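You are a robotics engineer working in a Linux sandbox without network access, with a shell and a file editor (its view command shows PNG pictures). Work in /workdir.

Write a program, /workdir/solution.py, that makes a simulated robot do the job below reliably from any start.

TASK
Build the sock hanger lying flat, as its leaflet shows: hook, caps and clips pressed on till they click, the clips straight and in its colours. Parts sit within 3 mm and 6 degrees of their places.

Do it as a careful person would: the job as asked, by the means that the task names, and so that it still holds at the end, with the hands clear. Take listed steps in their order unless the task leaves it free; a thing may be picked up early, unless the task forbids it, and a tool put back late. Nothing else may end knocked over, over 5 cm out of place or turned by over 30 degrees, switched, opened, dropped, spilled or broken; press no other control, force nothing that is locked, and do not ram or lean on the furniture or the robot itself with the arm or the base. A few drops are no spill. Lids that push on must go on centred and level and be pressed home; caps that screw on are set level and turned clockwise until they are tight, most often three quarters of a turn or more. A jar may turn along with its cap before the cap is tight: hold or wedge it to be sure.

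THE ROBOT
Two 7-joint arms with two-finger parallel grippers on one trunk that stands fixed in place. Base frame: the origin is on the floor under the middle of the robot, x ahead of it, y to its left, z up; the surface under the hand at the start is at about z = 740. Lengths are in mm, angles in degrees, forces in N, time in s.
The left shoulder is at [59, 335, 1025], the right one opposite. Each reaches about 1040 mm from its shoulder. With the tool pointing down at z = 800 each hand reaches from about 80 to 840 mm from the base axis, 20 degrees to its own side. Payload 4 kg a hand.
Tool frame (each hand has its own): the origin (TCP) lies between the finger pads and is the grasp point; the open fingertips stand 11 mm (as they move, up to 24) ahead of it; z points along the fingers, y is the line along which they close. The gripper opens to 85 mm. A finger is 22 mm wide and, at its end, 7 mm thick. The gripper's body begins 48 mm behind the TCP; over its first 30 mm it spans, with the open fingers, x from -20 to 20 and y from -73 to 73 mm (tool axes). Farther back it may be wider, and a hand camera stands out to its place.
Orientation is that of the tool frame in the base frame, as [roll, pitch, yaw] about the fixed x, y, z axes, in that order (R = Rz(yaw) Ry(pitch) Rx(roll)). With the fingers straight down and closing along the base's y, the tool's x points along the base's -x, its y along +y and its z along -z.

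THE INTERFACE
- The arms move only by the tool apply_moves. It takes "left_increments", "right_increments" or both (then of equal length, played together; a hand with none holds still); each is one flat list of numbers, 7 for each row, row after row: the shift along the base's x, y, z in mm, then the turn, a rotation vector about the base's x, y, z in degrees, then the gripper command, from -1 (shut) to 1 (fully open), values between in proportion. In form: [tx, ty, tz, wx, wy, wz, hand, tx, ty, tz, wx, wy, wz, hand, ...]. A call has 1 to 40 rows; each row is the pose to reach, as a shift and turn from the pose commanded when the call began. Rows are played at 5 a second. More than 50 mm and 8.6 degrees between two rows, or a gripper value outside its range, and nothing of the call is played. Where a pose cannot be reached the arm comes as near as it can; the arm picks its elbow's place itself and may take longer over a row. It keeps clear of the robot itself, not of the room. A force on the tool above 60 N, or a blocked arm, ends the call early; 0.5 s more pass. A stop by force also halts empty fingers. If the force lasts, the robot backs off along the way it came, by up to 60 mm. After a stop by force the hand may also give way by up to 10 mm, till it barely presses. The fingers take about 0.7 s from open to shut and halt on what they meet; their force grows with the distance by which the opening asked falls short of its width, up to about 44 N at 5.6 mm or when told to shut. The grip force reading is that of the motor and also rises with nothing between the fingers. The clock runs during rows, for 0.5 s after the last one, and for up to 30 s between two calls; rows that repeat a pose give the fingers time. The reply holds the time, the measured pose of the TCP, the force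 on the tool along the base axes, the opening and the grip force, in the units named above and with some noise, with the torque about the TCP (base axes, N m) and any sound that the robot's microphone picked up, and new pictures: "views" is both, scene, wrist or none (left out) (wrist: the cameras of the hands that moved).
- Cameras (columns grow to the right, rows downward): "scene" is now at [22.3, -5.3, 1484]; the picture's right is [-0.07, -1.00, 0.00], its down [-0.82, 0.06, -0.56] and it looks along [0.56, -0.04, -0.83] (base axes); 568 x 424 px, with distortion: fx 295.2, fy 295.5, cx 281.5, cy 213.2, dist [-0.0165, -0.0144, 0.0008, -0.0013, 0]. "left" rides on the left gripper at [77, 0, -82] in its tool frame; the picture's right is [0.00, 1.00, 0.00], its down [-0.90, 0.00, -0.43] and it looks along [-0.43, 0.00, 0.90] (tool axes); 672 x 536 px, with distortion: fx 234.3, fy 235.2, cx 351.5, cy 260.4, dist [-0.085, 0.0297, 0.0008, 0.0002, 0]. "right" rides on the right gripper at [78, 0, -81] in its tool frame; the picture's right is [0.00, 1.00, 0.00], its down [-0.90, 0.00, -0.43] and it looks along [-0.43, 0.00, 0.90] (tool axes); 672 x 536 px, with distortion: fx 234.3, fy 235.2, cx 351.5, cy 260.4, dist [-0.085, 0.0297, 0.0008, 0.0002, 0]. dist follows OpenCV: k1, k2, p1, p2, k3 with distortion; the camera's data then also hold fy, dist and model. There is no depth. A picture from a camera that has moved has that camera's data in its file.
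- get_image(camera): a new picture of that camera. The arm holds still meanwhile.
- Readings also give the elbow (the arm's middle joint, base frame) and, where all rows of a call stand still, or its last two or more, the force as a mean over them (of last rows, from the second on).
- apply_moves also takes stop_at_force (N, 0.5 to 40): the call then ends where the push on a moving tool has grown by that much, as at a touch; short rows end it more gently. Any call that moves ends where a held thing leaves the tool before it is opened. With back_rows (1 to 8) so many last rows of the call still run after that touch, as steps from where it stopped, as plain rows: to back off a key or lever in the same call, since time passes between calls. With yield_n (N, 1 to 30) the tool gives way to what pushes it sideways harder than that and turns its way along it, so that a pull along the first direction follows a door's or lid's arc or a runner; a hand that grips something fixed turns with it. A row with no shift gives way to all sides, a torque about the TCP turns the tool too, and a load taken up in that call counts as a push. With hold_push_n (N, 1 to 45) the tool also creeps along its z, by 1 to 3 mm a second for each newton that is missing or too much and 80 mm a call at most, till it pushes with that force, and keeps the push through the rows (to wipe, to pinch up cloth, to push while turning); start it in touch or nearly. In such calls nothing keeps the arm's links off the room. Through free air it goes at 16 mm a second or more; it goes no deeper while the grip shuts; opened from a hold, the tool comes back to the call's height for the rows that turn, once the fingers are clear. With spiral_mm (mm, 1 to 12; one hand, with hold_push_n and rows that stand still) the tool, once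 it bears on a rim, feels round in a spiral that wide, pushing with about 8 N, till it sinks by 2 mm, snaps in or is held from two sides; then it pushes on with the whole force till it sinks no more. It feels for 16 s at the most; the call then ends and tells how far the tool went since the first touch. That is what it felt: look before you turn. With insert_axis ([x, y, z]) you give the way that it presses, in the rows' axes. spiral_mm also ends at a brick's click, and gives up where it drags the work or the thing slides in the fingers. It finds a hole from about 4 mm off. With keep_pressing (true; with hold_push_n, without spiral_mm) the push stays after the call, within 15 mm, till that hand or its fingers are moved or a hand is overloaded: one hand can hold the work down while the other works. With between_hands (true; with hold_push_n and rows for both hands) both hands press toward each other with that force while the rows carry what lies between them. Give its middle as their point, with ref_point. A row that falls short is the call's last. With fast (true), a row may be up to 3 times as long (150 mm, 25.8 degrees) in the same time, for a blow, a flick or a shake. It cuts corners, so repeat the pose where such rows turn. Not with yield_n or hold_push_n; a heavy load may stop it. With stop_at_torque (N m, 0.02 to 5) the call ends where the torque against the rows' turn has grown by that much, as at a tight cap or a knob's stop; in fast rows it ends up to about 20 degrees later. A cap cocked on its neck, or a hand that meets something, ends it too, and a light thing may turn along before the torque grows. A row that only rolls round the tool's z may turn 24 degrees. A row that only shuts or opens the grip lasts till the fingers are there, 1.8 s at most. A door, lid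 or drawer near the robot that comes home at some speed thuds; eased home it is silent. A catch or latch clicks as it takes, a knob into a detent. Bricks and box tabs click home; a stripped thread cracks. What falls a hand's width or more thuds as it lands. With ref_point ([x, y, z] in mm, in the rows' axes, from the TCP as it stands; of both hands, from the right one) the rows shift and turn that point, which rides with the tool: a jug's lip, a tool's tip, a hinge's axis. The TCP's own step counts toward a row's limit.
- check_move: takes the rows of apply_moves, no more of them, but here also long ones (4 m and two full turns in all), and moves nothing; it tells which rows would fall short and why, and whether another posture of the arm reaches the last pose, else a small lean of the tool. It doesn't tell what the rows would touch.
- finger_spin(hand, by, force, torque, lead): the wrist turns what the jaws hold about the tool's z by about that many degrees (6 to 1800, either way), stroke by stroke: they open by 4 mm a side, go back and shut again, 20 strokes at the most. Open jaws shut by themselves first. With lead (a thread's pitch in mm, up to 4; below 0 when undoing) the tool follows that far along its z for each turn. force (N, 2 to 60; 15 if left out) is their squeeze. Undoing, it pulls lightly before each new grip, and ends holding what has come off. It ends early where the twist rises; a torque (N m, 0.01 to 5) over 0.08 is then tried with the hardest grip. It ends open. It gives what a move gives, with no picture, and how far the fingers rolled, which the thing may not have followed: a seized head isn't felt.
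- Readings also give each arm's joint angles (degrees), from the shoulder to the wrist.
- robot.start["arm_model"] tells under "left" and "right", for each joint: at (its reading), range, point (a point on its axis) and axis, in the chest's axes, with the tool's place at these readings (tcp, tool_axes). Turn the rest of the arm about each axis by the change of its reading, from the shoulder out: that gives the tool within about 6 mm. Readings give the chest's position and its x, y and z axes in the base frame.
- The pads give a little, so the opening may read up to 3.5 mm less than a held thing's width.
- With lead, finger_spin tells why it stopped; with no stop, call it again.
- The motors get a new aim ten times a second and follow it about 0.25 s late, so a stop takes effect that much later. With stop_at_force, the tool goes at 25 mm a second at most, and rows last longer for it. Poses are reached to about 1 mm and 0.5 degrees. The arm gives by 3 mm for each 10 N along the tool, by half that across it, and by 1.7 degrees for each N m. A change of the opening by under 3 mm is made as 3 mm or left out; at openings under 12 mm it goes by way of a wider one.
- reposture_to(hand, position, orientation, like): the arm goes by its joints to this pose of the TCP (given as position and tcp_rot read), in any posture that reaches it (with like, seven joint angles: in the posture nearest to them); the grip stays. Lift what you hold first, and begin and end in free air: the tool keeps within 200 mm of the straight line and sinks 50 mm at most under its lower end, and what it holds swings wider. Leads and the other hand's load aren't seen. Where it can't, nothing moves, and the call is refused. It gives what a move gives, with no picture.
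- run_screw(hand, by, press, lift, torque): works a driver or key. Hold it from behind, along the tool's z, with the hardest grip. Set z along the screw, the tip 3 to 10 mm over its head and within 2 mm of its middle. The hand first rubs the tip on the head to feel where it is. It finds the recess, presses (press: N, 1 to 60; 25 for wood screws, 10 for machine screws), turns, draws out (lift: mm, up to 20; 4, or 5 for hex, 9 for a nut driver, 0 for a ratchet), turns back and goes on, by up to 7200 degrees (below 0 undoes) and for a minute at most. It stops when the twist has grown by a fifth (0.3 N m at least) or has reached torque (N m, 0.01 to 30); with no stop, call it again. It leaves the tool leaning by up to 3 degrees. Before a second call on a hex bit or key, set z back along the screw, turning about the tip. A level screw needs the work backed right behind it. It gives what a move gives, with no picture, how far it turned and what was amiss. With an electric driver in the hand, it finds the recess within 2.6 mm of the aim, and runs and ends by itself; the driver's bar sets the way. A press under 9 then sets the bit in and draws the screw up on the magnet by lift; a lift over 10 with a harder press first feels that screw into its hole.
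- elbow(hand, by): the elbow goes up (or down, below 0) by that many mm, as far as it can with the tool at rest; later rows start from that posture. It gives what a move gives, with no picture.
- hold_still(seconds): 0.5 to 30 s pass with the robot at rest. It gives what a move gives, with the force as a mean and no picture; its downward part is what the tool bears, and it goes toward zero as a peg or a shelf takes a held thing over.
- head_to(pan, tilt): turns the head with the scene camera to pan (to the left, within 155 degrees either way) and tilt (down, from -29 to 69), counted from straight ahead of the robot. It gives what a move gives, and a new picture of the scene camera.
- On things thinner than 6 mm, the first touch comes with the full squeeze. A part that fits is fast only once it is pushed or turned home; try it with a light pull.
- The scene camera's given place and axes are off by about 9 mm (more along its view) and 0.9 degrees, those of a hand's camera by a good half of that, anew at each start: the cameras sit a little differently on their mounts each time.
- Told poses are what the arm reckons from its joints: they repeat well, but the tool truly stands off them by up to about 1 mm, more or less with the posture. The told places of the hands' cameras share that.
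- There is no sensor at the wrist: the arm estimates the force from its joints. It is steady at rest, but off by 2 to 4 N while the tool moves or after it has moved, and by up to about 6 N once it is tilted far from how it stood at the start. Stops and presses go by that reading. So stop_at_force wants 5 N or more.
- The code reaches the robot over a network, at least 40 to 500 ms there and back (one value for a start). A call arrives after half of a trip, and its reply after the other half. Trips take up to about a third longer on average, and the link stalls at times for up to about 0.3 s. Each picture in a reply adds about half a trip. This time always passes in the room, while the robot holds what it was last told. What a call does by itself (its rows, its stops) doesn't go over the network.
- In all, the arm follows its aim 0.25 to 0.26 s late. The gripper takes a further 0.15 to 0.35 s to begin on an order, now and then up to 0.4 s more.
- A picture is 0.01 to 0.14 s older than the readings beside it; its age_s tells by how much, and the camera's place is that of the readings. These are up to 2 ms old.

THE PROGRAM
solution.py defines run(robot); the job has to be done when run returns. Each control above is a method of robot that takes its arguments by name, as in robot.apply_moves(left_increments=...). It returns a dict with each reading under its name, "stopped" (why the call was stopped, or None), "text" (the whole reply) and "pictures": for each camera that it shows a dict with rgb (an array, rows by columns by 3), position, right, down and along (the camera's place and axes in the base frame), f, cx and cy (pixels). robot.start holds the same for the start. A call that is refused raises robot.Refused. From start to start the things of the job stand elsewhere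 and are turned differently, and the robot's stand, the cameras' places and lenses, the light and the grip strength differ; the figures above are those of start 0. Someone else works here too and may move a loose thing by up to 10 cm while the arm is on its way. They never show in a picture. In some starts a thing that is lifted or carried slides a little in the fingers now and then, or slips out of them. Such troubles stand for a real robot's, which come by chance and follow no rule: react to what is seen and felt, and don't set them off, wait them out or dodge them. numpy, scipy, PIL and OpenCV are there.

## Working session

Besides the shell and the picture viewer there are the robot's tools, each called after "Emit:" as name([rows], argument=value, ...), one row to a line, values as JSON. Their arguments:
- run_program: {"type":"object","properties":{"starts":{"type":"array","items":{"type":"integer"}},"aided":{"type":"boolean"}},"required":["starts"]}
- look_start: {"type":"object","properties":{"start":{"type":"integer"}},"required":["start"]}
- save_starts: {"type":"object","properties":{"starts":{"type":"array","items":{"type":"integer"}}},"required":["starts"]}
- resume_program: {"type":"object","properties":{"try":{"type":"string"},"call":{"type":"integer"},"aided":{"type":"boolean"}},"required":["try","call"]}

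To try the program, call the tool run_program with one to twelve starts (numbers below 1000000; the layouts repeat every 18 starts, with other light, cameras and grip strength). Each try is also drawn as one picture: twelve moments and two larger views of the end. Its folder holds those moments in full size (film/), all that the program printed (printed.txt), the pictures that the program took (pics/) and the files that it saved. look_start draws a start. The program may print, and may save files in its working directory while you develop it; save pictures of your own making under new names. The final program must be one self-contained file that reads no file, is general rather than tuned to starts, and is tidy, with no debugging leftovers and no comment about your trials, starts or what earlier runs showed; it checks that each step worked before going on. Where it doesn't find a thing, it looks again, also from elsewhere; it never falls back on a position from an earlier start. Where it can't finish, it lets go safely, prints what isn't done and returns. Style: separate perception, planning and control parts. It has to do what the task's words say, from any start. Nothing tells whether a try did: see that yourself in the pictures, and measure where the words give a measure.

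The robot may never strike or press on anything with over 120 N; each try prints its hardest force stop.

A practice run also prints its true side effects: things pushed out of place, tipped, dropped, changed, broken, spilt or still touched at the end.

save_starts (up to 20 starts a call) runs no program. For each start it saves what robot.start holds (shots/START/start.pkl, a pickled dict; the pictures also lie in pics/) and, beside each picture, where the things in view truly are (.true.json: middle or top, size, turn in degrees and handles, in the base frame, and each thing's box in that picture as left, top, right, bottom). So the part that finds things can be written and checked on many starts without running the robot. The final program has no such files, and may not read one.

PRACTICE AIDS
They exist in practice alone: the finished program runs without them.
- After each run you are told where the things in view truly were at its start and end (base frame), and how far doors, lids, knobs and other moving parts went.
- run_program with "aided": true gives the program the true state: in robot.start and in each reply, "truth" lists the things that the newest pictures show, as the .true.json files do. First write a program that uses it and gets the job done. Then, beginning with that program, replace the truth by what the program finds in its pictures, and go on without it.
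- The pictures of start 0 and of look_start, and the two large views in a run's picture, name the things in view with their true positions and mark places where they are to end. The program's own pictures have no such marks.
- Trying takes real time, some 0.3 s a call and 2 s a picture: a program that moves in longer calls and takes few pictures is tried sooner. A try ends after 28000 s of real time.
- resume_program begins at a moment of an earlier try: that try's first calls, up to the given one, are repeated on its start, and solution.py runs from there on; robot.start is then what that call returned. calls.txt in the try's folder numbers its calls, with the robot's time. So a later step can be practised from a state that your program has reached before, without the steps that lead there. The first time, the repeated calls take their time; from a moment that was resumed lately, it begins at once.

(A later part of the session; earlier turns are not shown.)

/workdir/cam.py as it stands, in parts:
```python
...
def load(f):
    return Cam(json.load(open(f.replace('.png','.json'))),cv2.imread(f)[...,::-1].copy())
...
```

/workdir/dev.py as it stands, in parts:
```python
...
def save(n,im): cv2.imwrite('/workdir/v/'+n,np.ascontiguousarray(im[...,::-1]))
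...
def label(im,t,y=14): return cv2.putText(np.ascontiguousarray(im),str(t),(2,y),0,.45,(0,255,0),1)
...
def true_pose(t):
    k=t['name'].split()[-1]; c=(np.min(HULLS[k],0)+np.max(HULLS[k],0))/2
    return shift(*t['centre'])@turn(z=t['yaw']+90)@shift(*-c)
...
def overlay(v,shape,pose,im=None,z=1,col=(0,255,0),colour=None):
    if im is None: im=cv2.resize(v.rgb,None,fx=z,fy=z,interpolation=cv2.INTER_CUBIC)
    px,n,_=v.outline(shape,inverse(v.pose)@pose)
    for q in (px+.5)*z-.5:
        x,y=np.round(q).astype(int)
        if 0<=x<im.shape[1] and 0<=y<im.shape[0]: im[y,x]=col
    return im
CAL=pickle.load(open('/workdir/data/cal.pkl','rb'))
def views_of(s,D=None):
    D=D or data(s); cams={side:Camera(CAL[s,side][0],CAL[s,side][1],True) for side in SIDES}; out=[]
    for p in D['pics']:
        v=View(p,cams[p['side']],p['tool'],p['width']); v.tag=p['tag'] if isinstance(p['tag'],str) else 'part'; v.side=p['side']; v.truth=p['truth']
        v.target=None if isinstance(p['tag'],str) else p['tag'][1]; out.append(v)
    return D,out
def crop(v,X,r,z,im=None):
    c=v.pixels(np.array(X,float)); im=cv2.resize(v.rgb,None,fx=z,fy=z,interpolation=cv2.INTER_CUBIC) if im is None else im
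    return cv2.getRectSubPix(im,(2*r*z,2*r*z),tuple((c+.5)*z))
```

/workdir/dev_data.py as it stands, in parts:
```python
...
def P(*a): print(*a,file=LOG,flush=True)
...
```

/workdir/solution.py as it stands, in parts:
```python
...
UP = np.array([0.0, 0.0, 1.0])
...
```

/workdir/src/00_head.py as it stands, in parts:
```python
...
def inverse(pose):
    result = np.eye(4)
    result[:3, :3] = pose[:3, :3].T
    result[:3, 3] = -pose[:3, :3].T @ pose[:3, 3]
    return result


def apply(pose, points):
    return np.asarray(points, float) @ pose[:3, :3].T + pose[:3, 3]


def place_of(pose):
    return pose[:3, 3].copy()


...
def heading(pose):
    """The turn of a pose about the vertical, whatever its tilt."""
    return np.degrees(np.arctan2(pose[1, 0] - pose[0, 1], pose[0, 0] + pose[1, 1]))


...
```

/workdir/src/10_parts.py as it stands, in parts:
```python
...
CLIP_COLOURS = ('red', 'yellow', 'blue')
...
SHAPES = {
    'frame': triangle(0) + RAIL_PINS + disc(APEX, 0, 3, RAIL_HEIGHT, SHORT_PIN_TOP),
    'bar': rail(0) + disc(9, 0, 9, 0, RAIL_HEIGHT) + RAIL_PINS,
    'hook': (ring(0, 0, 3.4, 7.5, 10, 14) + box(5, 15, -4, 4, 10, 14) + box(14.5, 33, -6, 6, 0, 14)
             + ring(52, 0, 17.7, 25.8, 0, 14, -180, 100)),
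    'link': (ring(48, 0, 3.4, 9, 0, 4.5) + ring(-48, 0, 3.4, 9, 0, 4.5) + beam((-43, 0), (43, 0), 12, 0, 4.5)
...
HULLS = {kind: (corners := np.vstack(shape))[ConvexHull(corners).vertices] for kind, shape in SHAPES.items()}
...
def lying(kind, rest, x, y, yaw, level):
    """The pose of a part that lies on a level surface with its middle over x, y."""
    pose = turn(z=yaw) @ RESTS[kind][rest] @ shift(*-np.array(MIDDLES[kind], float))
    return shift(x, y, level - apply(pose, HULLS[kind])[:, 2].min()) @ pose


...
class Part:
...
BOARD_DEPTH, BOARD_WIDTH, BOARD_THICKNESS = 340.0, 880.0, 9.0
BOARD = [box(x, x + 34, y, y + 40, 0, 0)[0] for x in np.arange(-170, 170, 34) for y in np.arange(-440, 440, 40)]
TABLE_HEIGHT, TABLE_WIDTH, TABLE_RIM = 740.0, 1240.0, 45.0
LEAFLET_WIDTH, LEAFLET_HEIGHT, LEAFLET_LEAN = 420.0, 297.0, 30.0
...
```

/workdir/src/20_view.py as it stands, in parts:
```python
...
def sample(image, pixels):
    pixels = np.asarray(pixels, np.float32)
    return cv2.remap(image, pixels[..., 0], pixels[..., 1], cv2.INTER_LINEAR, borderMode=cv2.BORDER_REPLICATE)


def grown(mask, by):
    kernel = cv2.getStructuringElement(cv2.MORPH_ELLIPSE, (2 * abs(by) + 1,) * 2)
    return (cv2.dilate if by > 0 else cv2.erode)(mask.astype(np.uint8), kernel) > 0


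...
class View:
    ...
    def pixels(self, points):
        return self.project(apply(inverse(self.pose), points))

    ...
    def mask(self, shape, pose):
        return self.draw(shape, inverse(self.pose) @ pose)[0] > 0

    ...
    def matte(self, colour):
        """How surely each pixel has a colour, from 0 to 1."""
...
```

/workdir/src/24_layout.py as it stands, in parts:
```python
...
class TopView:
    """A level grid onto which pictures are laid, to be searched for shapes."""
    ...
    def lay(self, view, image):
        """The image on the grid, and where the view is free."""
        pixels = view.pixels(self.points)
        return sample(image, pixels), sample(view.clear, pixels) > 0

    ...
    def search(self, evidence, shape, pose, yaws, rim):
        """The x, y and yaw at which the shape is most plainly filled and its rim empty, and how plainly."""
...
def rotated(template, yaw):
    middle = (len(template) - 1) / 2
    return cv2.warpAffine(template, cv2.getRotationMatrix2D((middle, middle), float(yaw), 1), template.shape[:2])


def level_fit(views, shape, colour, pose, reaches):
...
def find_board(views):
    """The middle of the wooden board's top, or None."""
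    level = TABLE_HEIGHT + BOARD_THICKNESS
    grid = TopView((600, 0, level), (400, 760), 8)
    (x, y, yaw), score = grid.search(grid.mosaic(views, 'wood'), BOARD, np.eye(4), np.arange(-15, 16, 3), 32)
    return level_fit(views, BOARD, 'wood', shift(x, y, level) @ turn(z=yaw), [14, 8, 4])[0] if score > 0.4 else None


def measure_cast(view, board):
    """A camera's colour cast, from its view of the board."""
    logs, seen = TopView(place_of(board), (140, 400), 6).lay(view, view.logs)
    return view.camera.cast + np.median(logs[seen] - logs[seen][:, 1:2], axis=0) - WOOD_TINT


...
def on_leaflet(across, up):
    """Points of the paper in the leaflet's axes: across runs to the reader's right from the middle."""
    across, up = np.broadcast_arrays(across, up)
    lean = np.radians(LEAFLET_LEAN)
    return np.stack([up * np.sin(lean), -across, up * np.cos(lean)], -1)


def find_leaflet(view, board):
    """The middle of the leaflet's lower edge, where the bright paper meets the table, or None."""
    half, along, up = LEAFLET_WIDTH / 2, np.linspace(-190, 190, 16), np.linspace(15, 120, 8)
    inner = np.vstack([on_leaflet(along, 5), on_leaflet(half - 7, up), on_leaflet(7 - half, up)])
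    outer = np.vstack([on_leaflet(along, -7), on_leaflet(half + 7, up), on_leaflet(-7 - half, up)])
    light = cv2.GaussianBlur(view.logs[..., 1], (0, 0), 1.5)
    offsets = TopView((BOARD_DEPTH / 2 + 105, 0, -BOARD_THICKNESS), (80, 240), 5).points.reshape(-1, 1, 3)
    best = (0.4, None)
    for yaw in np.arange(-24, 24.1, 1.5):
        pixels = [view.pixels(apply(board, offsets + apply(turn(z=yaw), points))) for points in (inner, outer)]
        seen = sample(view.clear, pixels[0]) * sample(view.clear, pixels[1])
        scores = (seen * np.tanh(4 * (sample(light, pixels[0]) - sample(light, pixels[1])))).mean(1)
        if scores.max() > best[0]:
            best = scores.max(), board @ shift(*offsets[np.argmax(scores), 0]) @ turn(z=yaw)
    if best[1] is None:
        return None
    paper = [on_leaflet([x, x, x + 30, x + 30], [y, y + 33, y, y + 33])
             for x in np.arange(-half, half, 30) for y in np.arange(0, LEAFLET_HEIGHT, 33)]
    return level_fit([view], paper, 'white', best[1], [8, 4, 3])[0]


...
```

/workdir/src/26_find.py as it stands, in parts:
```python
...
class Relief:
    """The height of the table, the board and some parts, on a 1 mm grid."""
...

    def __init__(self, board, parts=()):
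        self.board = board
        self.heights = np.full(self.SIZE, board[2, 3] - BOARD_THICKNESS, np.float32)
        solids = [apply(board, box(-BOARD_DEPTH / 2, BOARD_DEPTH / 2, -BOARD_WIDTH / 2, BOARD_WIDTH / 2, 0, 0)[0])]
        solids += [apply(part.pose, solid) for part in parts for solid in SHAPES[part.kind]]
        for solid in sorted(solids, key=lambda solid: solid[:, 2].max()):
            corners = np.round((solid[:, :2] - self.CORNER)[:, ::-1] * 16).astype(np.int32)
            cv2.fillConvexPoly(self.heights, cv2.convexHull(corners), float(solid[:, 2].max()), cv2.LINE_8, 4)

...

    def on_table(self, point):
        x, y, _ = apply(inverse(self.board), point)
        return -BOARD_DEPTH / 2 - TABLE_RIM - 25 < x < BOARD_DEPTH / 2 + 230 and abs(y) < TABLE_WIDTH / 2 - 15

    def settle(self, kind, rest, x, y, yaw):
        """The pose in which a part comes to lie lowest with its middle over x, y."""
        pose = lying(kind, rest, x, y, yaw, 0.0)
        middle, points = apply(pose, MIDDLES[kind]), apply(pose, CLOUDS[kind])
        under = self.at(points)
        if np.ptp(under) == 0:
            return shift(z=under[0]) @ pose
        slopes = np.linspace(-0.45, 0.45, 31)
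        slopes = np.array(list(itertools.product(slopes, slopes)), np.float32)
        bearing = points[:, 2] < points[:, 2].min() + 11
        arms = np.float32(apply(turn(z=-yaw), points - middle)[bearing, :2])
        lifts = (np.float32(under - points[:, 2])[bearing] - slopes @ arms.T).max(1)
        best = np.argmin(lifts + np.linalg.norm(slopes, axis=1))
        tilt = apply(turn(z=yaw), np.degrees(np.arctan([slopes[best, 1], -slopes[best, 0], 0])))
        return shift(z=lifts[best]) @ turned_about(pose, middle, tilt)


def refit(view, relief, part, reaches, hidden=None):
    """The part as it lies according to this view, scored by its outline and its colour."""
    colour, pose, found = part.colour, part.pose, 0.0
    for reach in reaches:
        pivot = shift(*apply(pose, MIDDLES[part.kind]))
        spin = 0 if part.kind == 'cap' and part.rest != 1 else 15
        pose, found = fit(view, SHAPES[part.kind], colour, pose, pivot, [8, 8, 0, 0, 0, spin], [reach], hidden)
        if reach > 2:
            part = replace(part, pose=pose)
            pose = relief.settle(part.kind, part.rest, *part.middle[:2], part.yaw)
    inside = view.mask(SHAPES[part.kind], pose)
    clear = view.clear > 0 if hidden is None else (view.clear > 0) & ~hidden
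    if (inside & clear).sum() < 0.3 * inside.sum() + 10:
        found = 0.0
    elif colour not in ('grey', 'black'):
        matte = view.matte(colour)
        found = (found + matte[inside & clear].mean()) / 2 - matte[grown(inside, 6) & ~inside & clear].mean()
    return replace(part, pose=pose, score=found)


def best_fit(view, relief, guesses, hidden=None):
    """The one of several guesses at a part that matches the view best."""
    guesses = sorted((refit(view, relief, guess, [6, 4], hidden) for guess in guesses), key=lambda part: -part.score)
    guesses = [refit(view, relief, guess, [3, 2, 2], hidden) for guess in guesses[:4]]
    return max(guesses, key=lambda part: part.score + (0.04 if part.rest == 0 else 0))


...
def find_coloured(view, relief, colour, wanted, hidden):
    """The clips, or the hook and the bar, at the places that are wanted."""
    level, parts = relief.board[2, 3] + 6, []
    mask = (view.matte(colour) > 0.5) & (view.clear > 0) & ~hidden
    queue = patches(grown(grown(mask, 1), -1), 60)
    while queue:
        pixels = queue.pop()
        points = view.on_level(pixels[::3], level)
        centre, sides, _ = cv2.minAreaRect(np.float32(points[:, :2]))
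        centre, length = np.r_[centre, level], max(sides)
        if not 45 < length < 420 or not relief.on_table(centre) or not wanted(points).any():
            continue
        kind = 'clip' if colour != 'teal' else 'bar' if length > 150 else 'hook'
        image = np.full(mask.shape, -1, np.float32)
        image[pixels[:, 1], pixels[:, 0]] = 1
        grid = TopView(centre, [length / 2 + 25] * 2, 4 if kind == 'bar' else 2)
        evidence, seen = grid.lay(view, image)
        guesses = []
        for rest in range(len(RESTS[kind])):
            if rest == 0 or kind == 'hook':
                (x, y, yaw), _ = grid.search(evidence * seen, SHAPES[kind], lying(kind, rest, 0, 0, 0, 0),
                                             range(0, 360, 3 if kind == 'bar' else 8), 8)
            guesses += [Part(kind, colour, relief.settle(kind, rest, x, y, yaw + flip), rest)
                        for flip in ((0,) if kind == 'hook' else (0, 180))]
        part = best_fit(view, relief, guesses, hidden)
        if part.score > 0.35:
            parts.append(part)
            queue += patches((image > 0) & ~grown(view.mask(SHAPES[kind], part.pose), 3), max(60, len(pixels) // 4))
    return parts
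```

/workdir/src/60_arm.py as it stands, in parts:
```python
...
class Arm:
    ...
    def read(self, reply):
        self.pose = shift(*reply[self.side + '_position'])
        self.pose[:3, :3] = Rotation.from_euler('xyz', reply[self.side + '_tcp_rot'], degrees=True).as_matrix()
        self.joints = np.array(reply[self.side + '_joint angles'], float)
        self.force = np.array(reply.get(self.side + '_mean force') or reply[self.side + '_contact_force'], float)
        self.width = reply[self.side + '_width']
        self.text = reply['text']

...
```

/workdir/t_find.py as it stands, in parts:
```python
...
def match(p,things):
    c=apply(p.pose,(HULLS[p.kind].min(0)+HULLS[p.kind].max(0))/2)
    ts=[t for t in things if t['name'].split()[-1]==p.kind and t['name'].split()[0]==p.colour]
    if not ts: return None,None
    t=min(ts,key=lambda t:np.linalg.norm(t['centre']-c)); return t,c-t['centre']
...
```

View /workdir/v/ov.png

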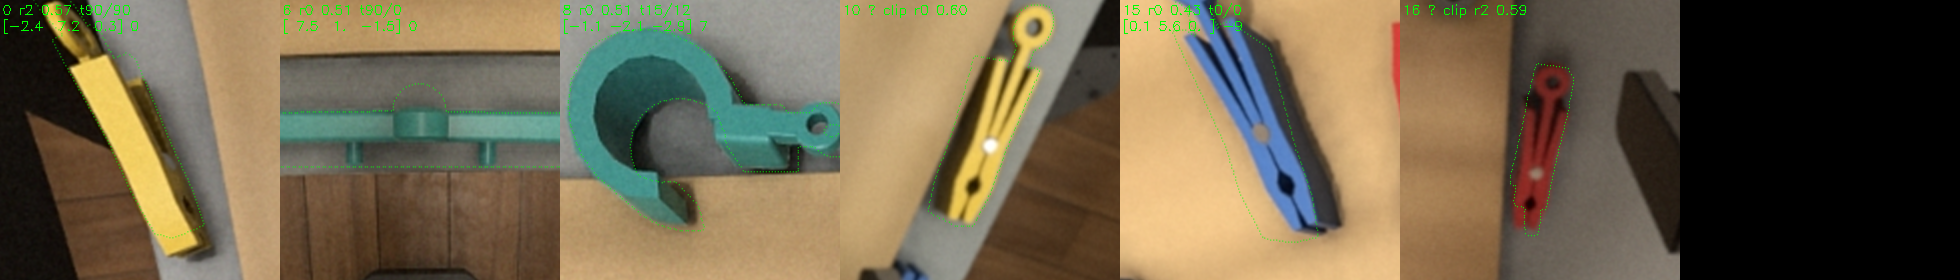

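```bash
cd /workdir && python - <<'E'
p='src/26_find.py'; s=open(p).read()
old=s[s.index("        guesses = []\n        for rest in range(len(RESTS[kind])):"):s.index("        part = best_fit(view, relief, guesses, hidden)")]
new='''        guesses, yaws = [], np.arange(0, 360, 3 if kind == 'bar' else 8)
        for rest in range(len(RESTS[kind])):
            flat = lying(kind, rest, 0, 0, 0, 0)
            if rest == 0 or kind == 'hook':
                axis = grid.search(evidence * seen, SHAPES[kind], flat, yaws, 8)[0][2]
            for yaw in (axis,) if kind == 'hook' else (axis, axis + 180):
                place = grid.search(evidence * seen, SHAPES[kind], flat, yaw + yaws[:5] - yaws[2], 8)[0]
                guesses.append(Part(kind, colour, relief.settle(kind, rest, *place), rest))
'''
s=s.replace(old,new)
s=s.replace("refit(view, relief, guess, [6, 4], hidden) for guess in guesses), key","refit(view, relief, guess, [8, 5], hidden) for guess in guesses), key")
s=s.replace("        found = (found + matte[inside & clear].mean()) / 2 - matte[grown(inside, 6) & ~inside & clear].mean()",
"        spilt = matte[grown(inside, 6) & ~inside & clear]\n        found = (found + matte[inside & clear].mean()) / 2 - spilt.sum() / (len(spilt) + 1)")
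s+='''

def edge_field(images):
    """The strength and the doubled direction of edges, as two images."""
    slopes = [cv2.Sobel(images, cv2.CV_32F, *order, scale=0.125).reshape(*images.shape[:2], -1)
              for order in ((0, 1), (1, 0))]
    doubled = ((slopes[0] + 1j * slopes[1]) ** 2).sum(2)
    return doubled / (np.abs(doubled) + FAINT_EDGE ** 2)


FAINT_EDGE = 0.02


def find_links(view, relief, wanted, hidden):
    """The grey links. They hardly differ from the table, so they are found by the run of their edges."""
    camera = place_of(view.pose)
    height = camera[2] - relief.board[2, 3]
    grid = TopView(camera - height * UP, [height + 60] * 2, max(1.2, height / 200))
    logs, seen = grid.lay(view, view.logs)
    coloured = sum(view.matte(colour) for colour in CLIP_COLOURS + ('teal',)) > 0.5
    seen &= grid.lay(view, np.uint8(grown(coloured, 2) | hidden))[0] == 0
    edges = edge_field(logs) * seen
    edges = [np.float32(edges.real), np.float32(edges.imag)]
    stencil = cv2.GaussianBlur(grid.stencil(SHAPES['link'], np.eye(4), 4), (0, 0), 0.7)
    along, across = np.indices(stencil.shape) * grid.step - (len(stencil) - 1) / 2 * grid.step
    pieces = [np.float32(piece) for piece in ((abs(along) < 40) & (across > 0), (abs(along) < 40) & (across < 0),
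                                              along > 40, along < -40)]
    allowed = wanted(grid.points.reshape(-1, 3)).reshape(seen.shape) & seen
    best, best_yaw = np.zeros(seen.shape, np.float32), np.zeros(seen.shape)
    for yaw in range(0, 180, 4):
        template = edge_field(rotated(stencil, yaw) / 20)
        scores = []
        for piece in pieces:
            weights = template * rotated(piece, yaw)
            weights /= np.abs(weights).sum()
            scores.append(sum(cv2.filter2D(image, -1, np.float32(kernel), borderType=cv2.BORDER_CONSTANT)
                              for image, kernel in zip(edges, (weights.real, weights.imag))))
        scores = (np.min(scores, 0) + np.mean(scores, 0)) / 2 * allowed
        best_yaw[scores > best] = yaw
        best = np.maximum(best, scores)
    links = []
    for _ in range(4):
        index = np.unravel_index(np.argmax(best), best.shape)
        if best[index] < 0.1:
            break
        (x, y, _), yaw = grid.points[index], best_yaw[index]
        link = best_fit(view, relief, [Part('link', 'grey', relief.settle('link', rest, x, y, yaw), rest)
                                       for rest in range(3)], hidden)
        link.first = best[index]
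        links.append(link)
        best[np.linalg.norm(grid.points - grid.points[index], axis=2) < 30] = 0
    return links
'''
open(p,'w').write(s)
E
cat > t_link.py <<'E'
from dev import *
from t_find import match
tag=sys.argv[1]; bad=[]; T=[];Fa=[]
for s in eval(sys.argv[2]):
    D,ws=views_of(s); B=find_board([v for v in ws if v.tag=='survey']); rel=Relief(B)
    for v in ws:
        if v.tag!=tag or (tag=='part' and 'link' not in v.target['name']): continue
        t0=time.time(); cam=place_of(v.pose)
        want=lambda P:(np.linalg.norm((P-cam)[:,:2],axis=1)<.8*(cam[2]-749))&(abs(P[:,1]-B[1,3])<570)&(P[:,0]>B[0,3]-215)
        ps=find_links(v,rel,want,grown(v.mask(SHAPES['frame'],CAL[s,v.side][2]),4)); dt=time.time()-t0
        hit=[]
        for p in ps:
            t,e=match(p,D['things'])
            if t is not None and np.linalg.norm(e)<15:
                hit.append(t); T.append((p.first,p.score)); dy=(p.yaw-t['yaw'])%180-90
                if p.first<.3 or np.abs(e).max()>3 or (p.rest>0)!=(t['tilt']>60): bad.append(label(label(crop(v,p.middle,70,2,overlay(v,SHAPES['link'],p.pose,z=2)),f"{s} r{p.rest} {p.first:.2f} {p.score:.2f} t{t['tilt']}/{p.tilt:.0f}"),f'{e.round(1)} {dy:.0f}',30))
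            else:
                Fa.append((p.first,p.score))
                if p.first>.2: bad.append(label(crop(v,p.middle,70,2,overlay(v,SHAPES['link'],p.pose,z=2)),f'{s} FALSE {p.first:.2f} {p.score:.2f}'))
        for t in D['things']:
            if 'link' in t['name'] and t not in hit and want(np.array([t['centre']]))[0] and sample(v.clear,v.pixels(np.array([[t['centre']]])))[0,0]:
                bad.append(label(crop(v,t['centre'],70,2),f'{s} MISSED'))
    print(s,'%.1fs'%dt,end='; ',flush=True)
print('\ntrue',len(T),np.percentile(T,[0,5,25,50],0).T,'\nfalse',len(Fa),np.percentile(Fa,[50,90,100],0).T if Fa else '')
print(len(bad)); save('ov.png',grid(bad[:35],7))
E
python t_link.py survey "range(18)"
```

```text
0 4.0s; 1 4.9s; 2 4.6s; 3 4.9s; 4 4.9s; 5 4.7s; 6 4.9s; 7 4.4s; 8 4.6s; 9 4.7s; 10 4.3s; 11 4.8s; 12 4.3s; 13 4.7s; 14 4.4s; 15 4.3s; 16 4.8s; 17 4.6s; 
true 40 [[0.41 0.42 0.5  0.57]
 [0.44 0.5  0.61 0.7 ]] 
false 248 [[0.37 0.41 0.47]
 [0.51 0.66 0.8 ]]
259
```

View /workdir/v/ov.png

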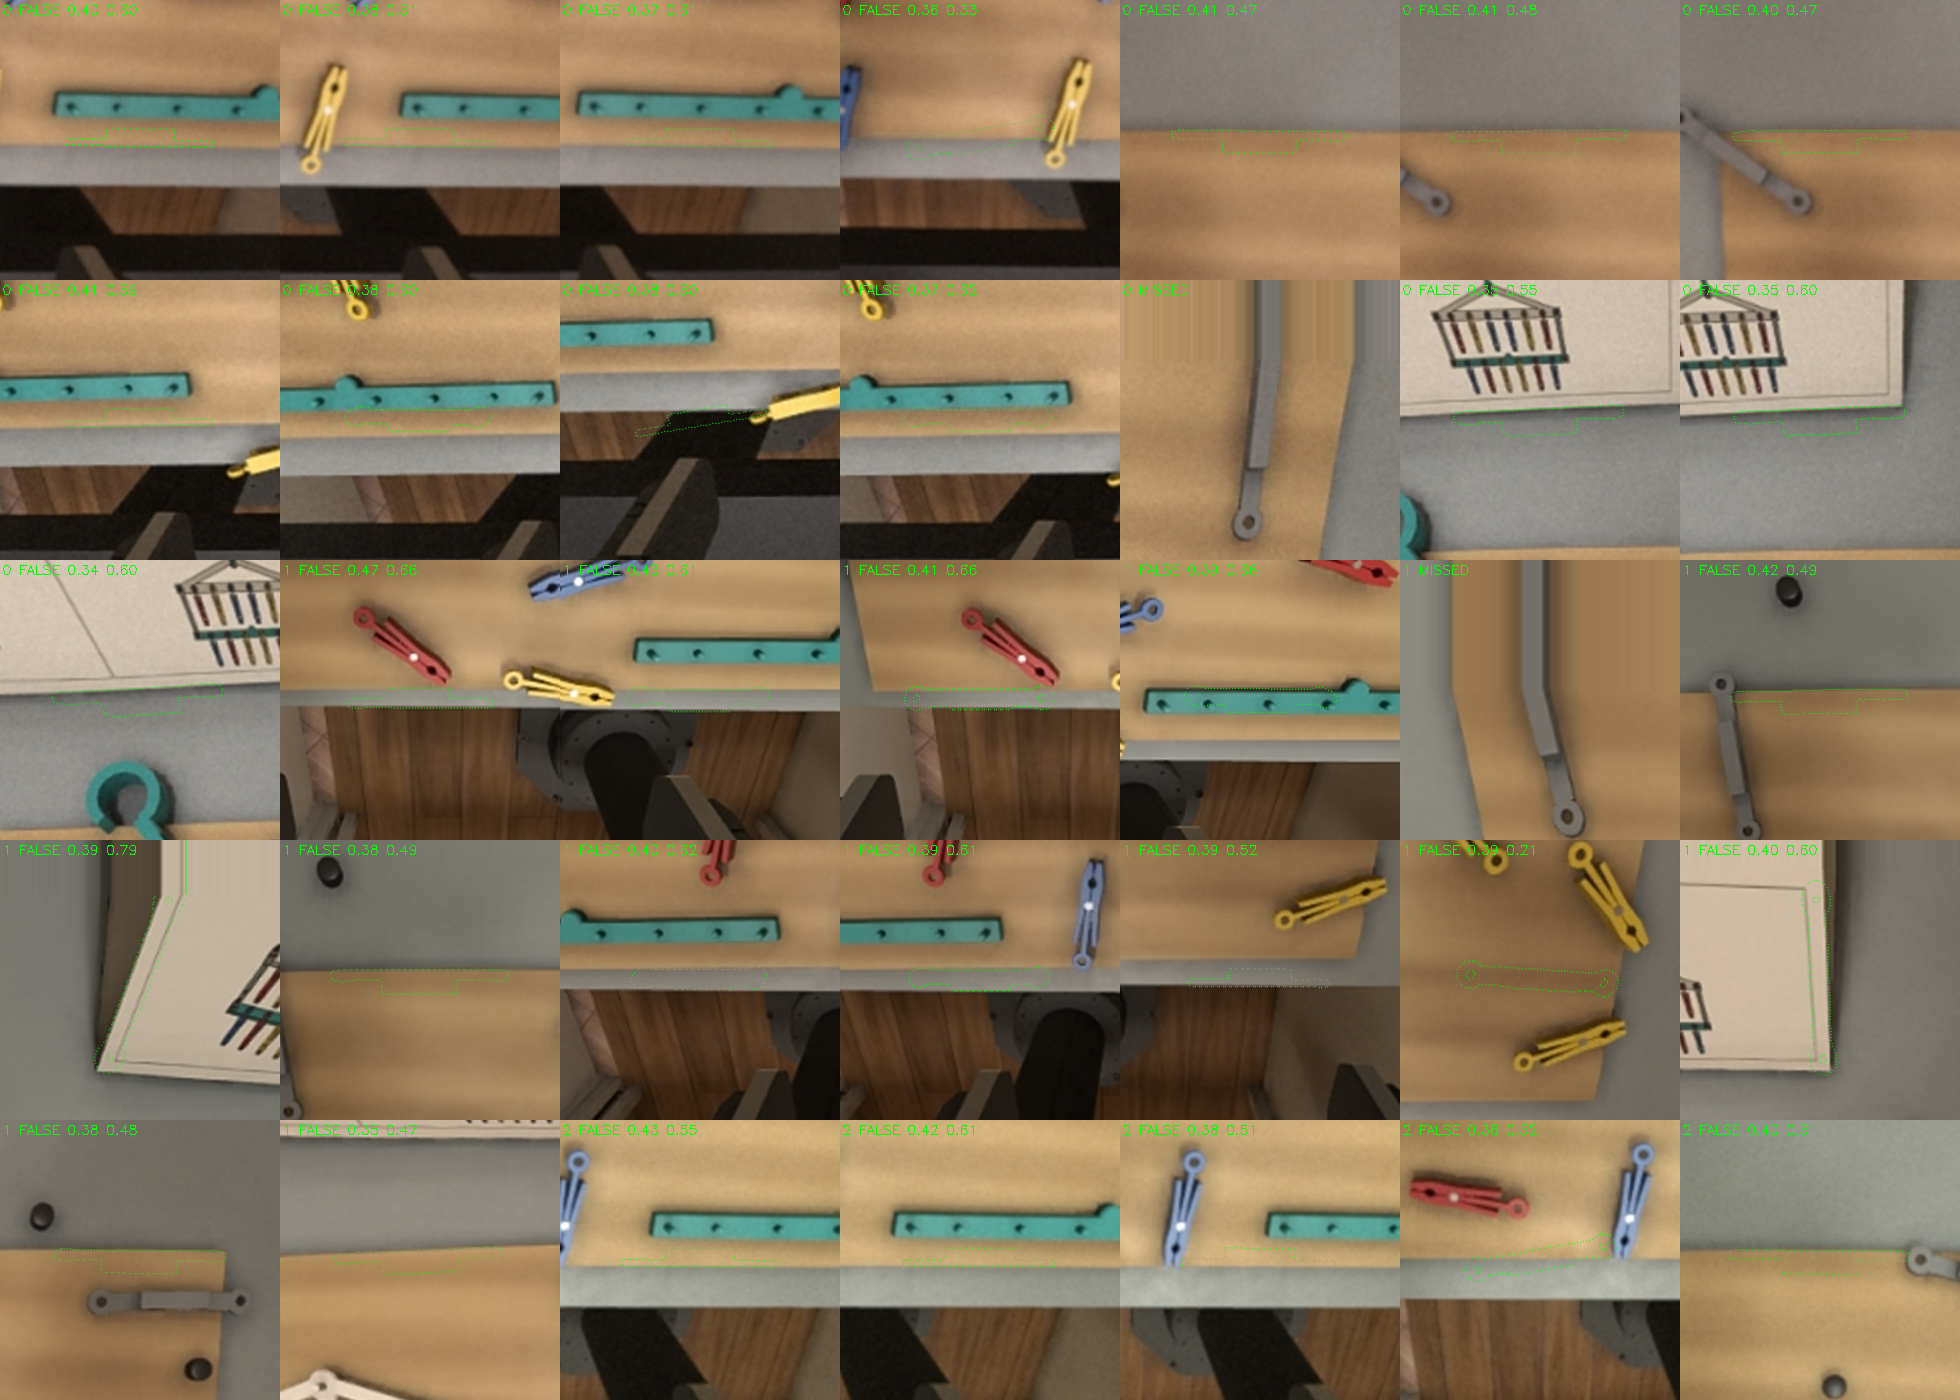

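```bash
cd /workdir && python - <<'E'
p='src/26_find.py'; s=open(p).read()
s=s[:s.index("def edge_field")]+'''def edge_field(image):
    """The doubled direction of the edges as complex numbers, whose length nears 1 for plain edges."""
    slopes = [cv2.Sobel(image, cv2.CV_32F, *order, scale=0.125) for order in ((0, 1), (1, 0))]
    doubled = ((slopes[0] + 1j * slopes[1]) ** 2).sum(2)
    return doubled / (np.abs(doubled) + 0.025 ** 2)


def roundness(edges, step, radii):
    """How well the edges around each point follow circles of these radii."""
    half = int(max(radii) / step) + 2
    offsets = step * (np.arange(-half, half + 1)[:, None] + 1j * np.arange(-half, half + 1))
    kernel = sum(np.exp(-0.5 * ((np.abs(offsets) - radius) / step) ** 2) / radius for radius in radii)
    kernel = kernel * np.exp(2j * np.angle(offsets)) * (offsets != 0) / kernel.sum()
    return sum(cv2.filter2D(np.float32(part(edges)), -1, np.float32(part(kernel))) for part in (np.real, np.imag))


def plain_edges(view, relief, hidden):
    """A grid under the camera, and on it the edges that no coloured part accounts for."""
    camera = place_of(view.pose)
    height = camera[2] - relief.board[2, 3]
    grid = TopView(camera - (height - 2) * UP, [1.1 * height + 60] * 2, max(1.0, height / 240))
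    logs, seen = grid.lay(view, view.logs)
    coloured = sum(view.matte(colour) for colour in CLIP_COLOURS + ('teal',)) > 0.5
    seen &= grid.lay(view, np.uint8(grown(coloured, 4) | hidden))[0] == 0
    return grid, edge_field(logs) * seen


def find_links(view, relief, wanted, hidden):
    """The grey links. They hardly differ from the table, so they are found by the run of their edges."""
    grid, edges = plain_edges(view, relief, hidden)
    layers = np.dstack([edges.real, edges.imag, roundness(edges, grid.step, (3.4, 9)),
                        grid.lay(view, view.matte('wood'))[0]]).astype(np.float32)

    def ahead(image, along, across=0.0):
        return np.roll(image, (round(along / grid.step), round(across / grid.step)), (0, 1))

    best, best_yaw = np.zeros(edges.shape, np.float32), np.zeros(edges.shape)
    for yaw in range(0, 180, 3):
        real, imaginary, eyes, wood = cv2.split(rotated(layers, -yaw))
        lines = -np.cos(np.radians(2 * yaw)) * real - np.sin(np.radians(2 * yaw)) * imaginary
        lines = cv2.dilate(cv2.blur(np.float32(lines), (1, int(90 / grid.step))), np.ones((1, 3)))
        lines -= 0.8 * np.maximum(np.maximum(ahead(lines, 100), ahead(lines, -100)), 0)
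        eyes = cv2.dilate(eyes, np.ones((3, 3)))
        scores = (np.minimum(ahead(lines, 0, 6), ahead(lines, 0, -6)) + np.minimum(ahead(eyes, 48), ahead(eyes, -48))
                  - cv2.blur(wood, (3, int(90 / grid.step))))
        scores = rotated(scores, yaw)
        best_yaw[scores > best] = yaw
        best = np.maximum(best, scores)
    best *= wanted(grid.points) & relief.on_table(grid.points)
    links = []
    while best.max() > 0.3 and len(links) < 4:
        index = np.unravel_index(np.argmax(best), best.shape)
        (x, y, _), yaw = grid.points[index], best_yaw[index]
        link = best_fit(view, relief, [Part('link', 'grey', relief.settle('link', rest, x, y, yaw), rest)
                                       for rest in range(3)], hidden)
        link.first = best[index]
        links.append(link)
        best[np.linalg.norm(grid.points - grid.points[index], axis=2) < 45] = 0
    return links
'''
old=s[s.index("    def on_table(self, point):"):s.index("    def settle")]
s=s.replace(old,'''    def on_table(self, points):
        x, y, _ = np.moveaxis(apply(inverse(self.board), points), -1, 0)
        return (-TABLE_RIM < x + BOARD_DEPTH / 2) & (x < BOARD_DEPTH / 2 + 200) & (abs(y) < TABLE_WIDTH / 2 - 25)

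''')
open(p,'w').write(s)
p='src/10_parts.py'; s=open(p).read(); s=s.replace("740.0, 1240.0, 45.0","740.0, 1240.0, 75.0"); open(p,'w').write(s)
p='t_link.py'; s=open(p).read()
s=s.replace("want=lambda P:(np.linalg.norm((P-cam)[:,:2],axis=1)<.8*(cam[2]-749))&(abs(P[:,1]-B[1,3])<570)&(P[:,0]>B[0,3]-215)","want=lambda P:(np.linalg.norm((P-cam)[...,:2],axis=-1)<.9*(cam[2]-749))")
s=s.replace("p.first<.3 or","p.first<.6 or").replace("if p.first>.2:","if p.first>.4:").replace("and sample(v.clear,v.pixels(np.array([[t['centre']]])))[0,0]","and sample(v.clear,v.pixels(apply(true_pose(t),HULLS['link']))[None]).all()")
open(p,'w').write(s)
E
python t_link.py survey "range(18)"
```

```text
0 1.1s; 1 1.2s; 2 1.1s; 3 1.0s; 4 1.0s; 5 1.1s; 6 1.2s; 7 0.9s; 8 1.0s; 9 0.8s; 10 0.8s; 11 1.1s; 12 1.0s; 13 1.2s; 14 1.3s; 15 0.9s; 16 1.1s; 17 1.1s; 
true 43 [[0.51 0.6  0.95 1.13]
 [0.43 0.47 0.6  0.7 ]] 
false 245 [[0.5  0.7  0.97]
 [0.5  0.65 0.86]]
215
```

View /workdir/v/ov.png

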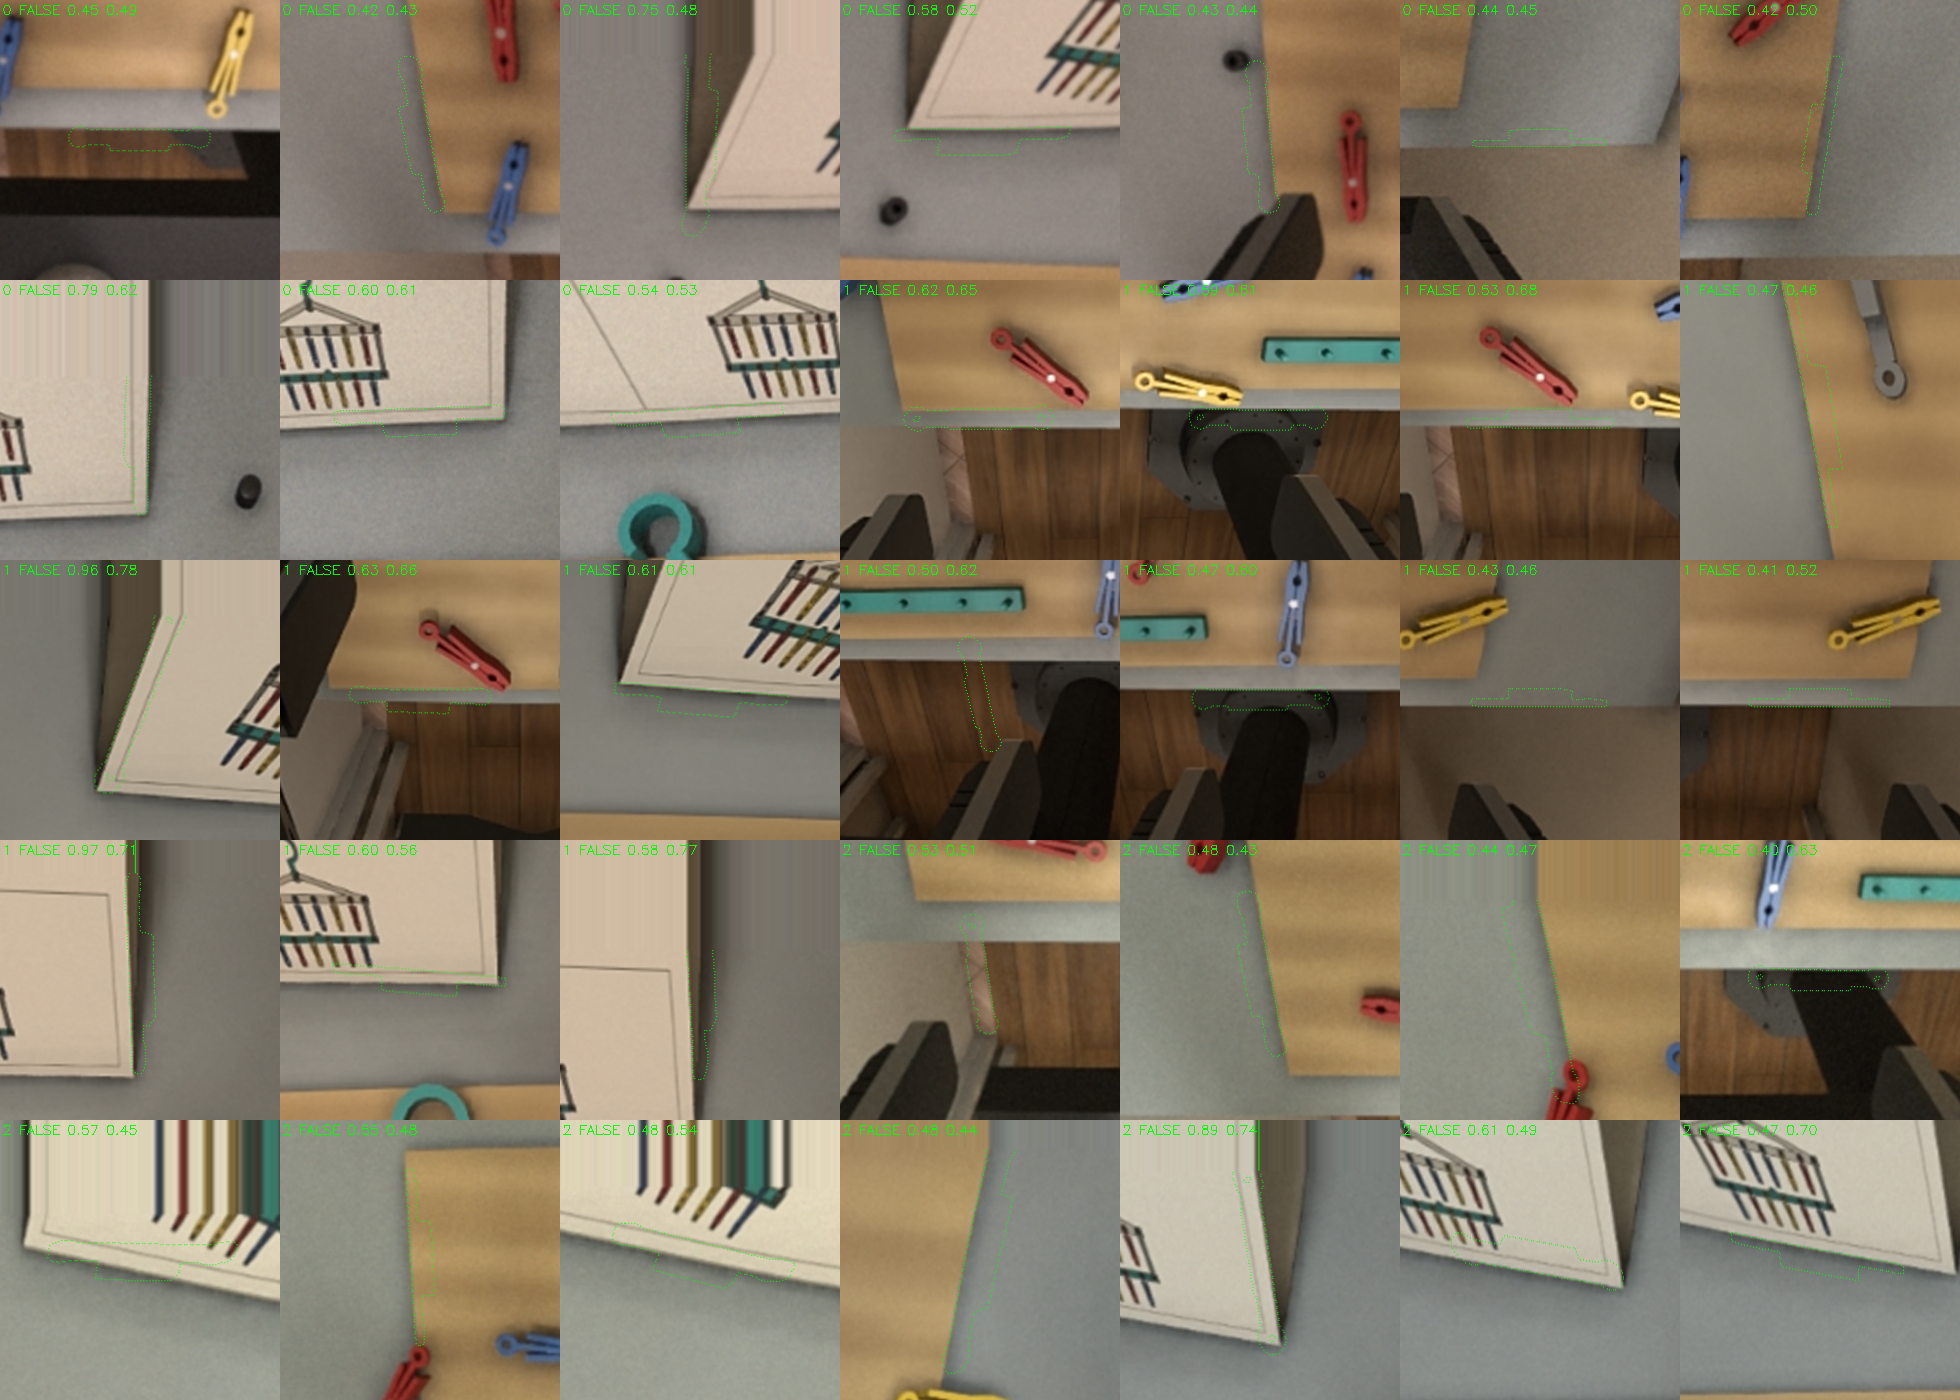

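```bash
cd /workdir && python - <<'E'
p='src/24_layout.py'; s=open(p).read()
s=s.replace('''def measure_cast(view, board):''','''def find_rim(views, board):
    """How much of the table lies before the board: it ends where the picture darkens along its whole width."""
    back, across = np.meshgrid(np.arange(4.0, 120.0), np.arange(-480, 480, 8.0), indexing='ij')
    points = apply(board, np.stack([-BOARD_DEPTH / 2 - back, across, 0 * back - BOARD_THICKNESS], -1))
    steps = []
    for view in views:
        pixels = view.pixels(points)
        logs, seen = sample(view.logs, pixels), sample(view.clear, pixels) > 0
        steps.append(np.where(seen[:-4] & seen[4:], np.tanh(5 * (logs[:-4] - logs[4:])[..., 2]), 0))
    return float(back[2 + np.argmax(np.hstack(steps).sum(1)), 0])


def measure_cast(view, board):''')
s=s.replace('''    paper = [on_leaflet([x, x, x + 30, x + 30], [y, y + 33, y, y + 33])
             for x in np.arange(-half, half, 30) for y in np.arange(0, LEAFLET_HEIGHT, 33)]
    return level_fit([view], paper, 'white', best[1], [8, 4, 3])[0]
''','''    return level_fit([view], PAPER, 'white', best[1], [8, 4, 3])[0]
''')
s=s.replace('''def find_leaflet(view, board):''','''PAPER = [on_leaflet([x, x, x + 30, x + 30], [y, y + 33, y, y + 33])
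         for x in np.arange(-LEAFLET_WIDTH / 2, LEAFLET_WIDTH / 2, 30) for y in np.arange(0, LEAFLET_HEIGHT, 33)]
LEAFLET_STAND = [np.vstack([tile, tile * [1, 1, 0]]) * [1, 1.04, 1] for tile in PAPER]


def find_leaflet(view, board):''')
open(p,'w').write(s)
p='src/26_find.py'; s=open(p).read()
s=s.replace('''    def __init__(self, board, parts=()):
        self.board = board
''','''    def __init__(self, board, rim, parts=()):
        self.board, self.rim = board, rim
''').replace("(-TABLE_RIM < x + BOARD_DEPTH / 2)","(-self.rim < x + BOARD_DEPTH / 2)")
s=s.replace("    seen &= grid.lay(view, np.uint8(grown(coloured, 4) | hidden))[0] == 0\n","""    seen &= grid.lay(view, np.uint8(grown(coloured, 4) | hidden))[0] == 0
    seen &= grown(relief.on_table(grid.points - 11 * UP), -4)
    x, y, _ = np.moveaxis(np.abs(apply(inverse(relief.board), grid.points)), -1, 0)
    seen &= np.abs(np.maximum(x - BOARD_DEPTH / 2, y - BOARD_WIDTH / 2)) > 2 + grid.step
""")
open(p,'w').write(s)
p='src/10_parts.py'; s=open(p).read(); s=s.replace("TABLE_HEIGHT, TABLE_WIDTH, TABLE_RIM = 740.0, 1240.0, 75.0","TABLE_HEIGHT, TABLE_WIDTH = 740.0, 1240.0"); open(p,'w').write(s)
E
cat > t_lay2.py <<'E'
from dev import *
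out={}
for s in range(18):
    D,ws=views_of(s); sv=[v for v in ws if v.tag in('survey','cal')]
    B=find_board([v for v in ws if v.tag=='survey']); B=level_fit(sv,BOARD,'wood',B,[4,3])[0]
    rim=find_rim(sv,B); L=find_leaflet([v for v in ws if v.tag=='leaflet'][0],B); out[s]=B,rim,L
    print(s,B[:2,3],round(heading(B),2),rim,round(B[0,3]-170-rim))
pickle.dump(out,open('data/lay.pkl','wb'))
E
python t_lay2.py
cat >> dev.py <<'E'
LAY=pickle.load(open('/workdir/data/lay.pkl','rb'))
def hidden_of(s,v): return grown(v.mask(SHAPES['frame'],CAL[s,v.side][2])|v.mask(LEAFLET_STAND,LAY[s][2]),6)
E
sed -i "s/B=find_board(\[v for v in ws if v.tag=='survey'\]); rel=Relief(B)/B=LAY[s][0]; rel=Relief(B,LAY[s][1])/" t_link.py t_find.py
sed -i "s/grown(v.mask(SHAPES\['frame'\],CAL\[s,v.side\]\[2\]),4)/hidden_of(s,v)/; s/if p.first>.4:/if p.first>.45:/" t_link.py
python t_link.py survey "range(18)"
```

```text
0 [459.63 -15.48] 0.02 39.0 251
1 [644.38  84.64] 0.73 24.0 450
2 [560.36  35.33] -0.07 39.0 351
3 [610.57  84.84] 0.12 40.0 401
4 [561.18 -58.96] 1.32 41.0 350
5 [660.87 -66.7 ] -0.03 39.0 452
6 [660.1  -65.37] 0.01 41.0 449
7 [609.68  34.62] 0.02 38.0 402
8 [559.28  84.27] -0.02 39.0 350
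9 [560.25  35.21] -0.0 40.0 350
10 [609.59  35.55] 0.03 39.0 401
11 [559.73 -65.98] 0.15 38.0 352
12 [610.77 -14.06] 0.01 39.0 402
13 [ 610.92 -115.54] 0.01 39.0 402
14 [659.25 -13.1 ] 0.65 39.0 450
15 [550.68 -38.07] -0.04 29.0 352
16 [ 654.32 -112.28] 0.15 34.0 450
17 [610.48  35.05] 0.0 39.0 401
0 1.2s; 1 1.2s; 2 1.2s; 3 1.2s; 4 1.3s; 5 1.2s; 6 1.3s; 7 1.1s; 8 1.1s; 9 1.2s; 10 1.2s; 11 1.2s; 12 1.3s; 13 1.3s; 14 1.3s; 15 1.3s; 16 1.3s; 17 1.2s; 
true 45 [[0.35 0.53 0.91 1.06]
 [0.43 0.47 0.61 0.71]] 
false 229 [[0.39 0.5  0.63]
 [0.48 0.6  0.85]]
59
```

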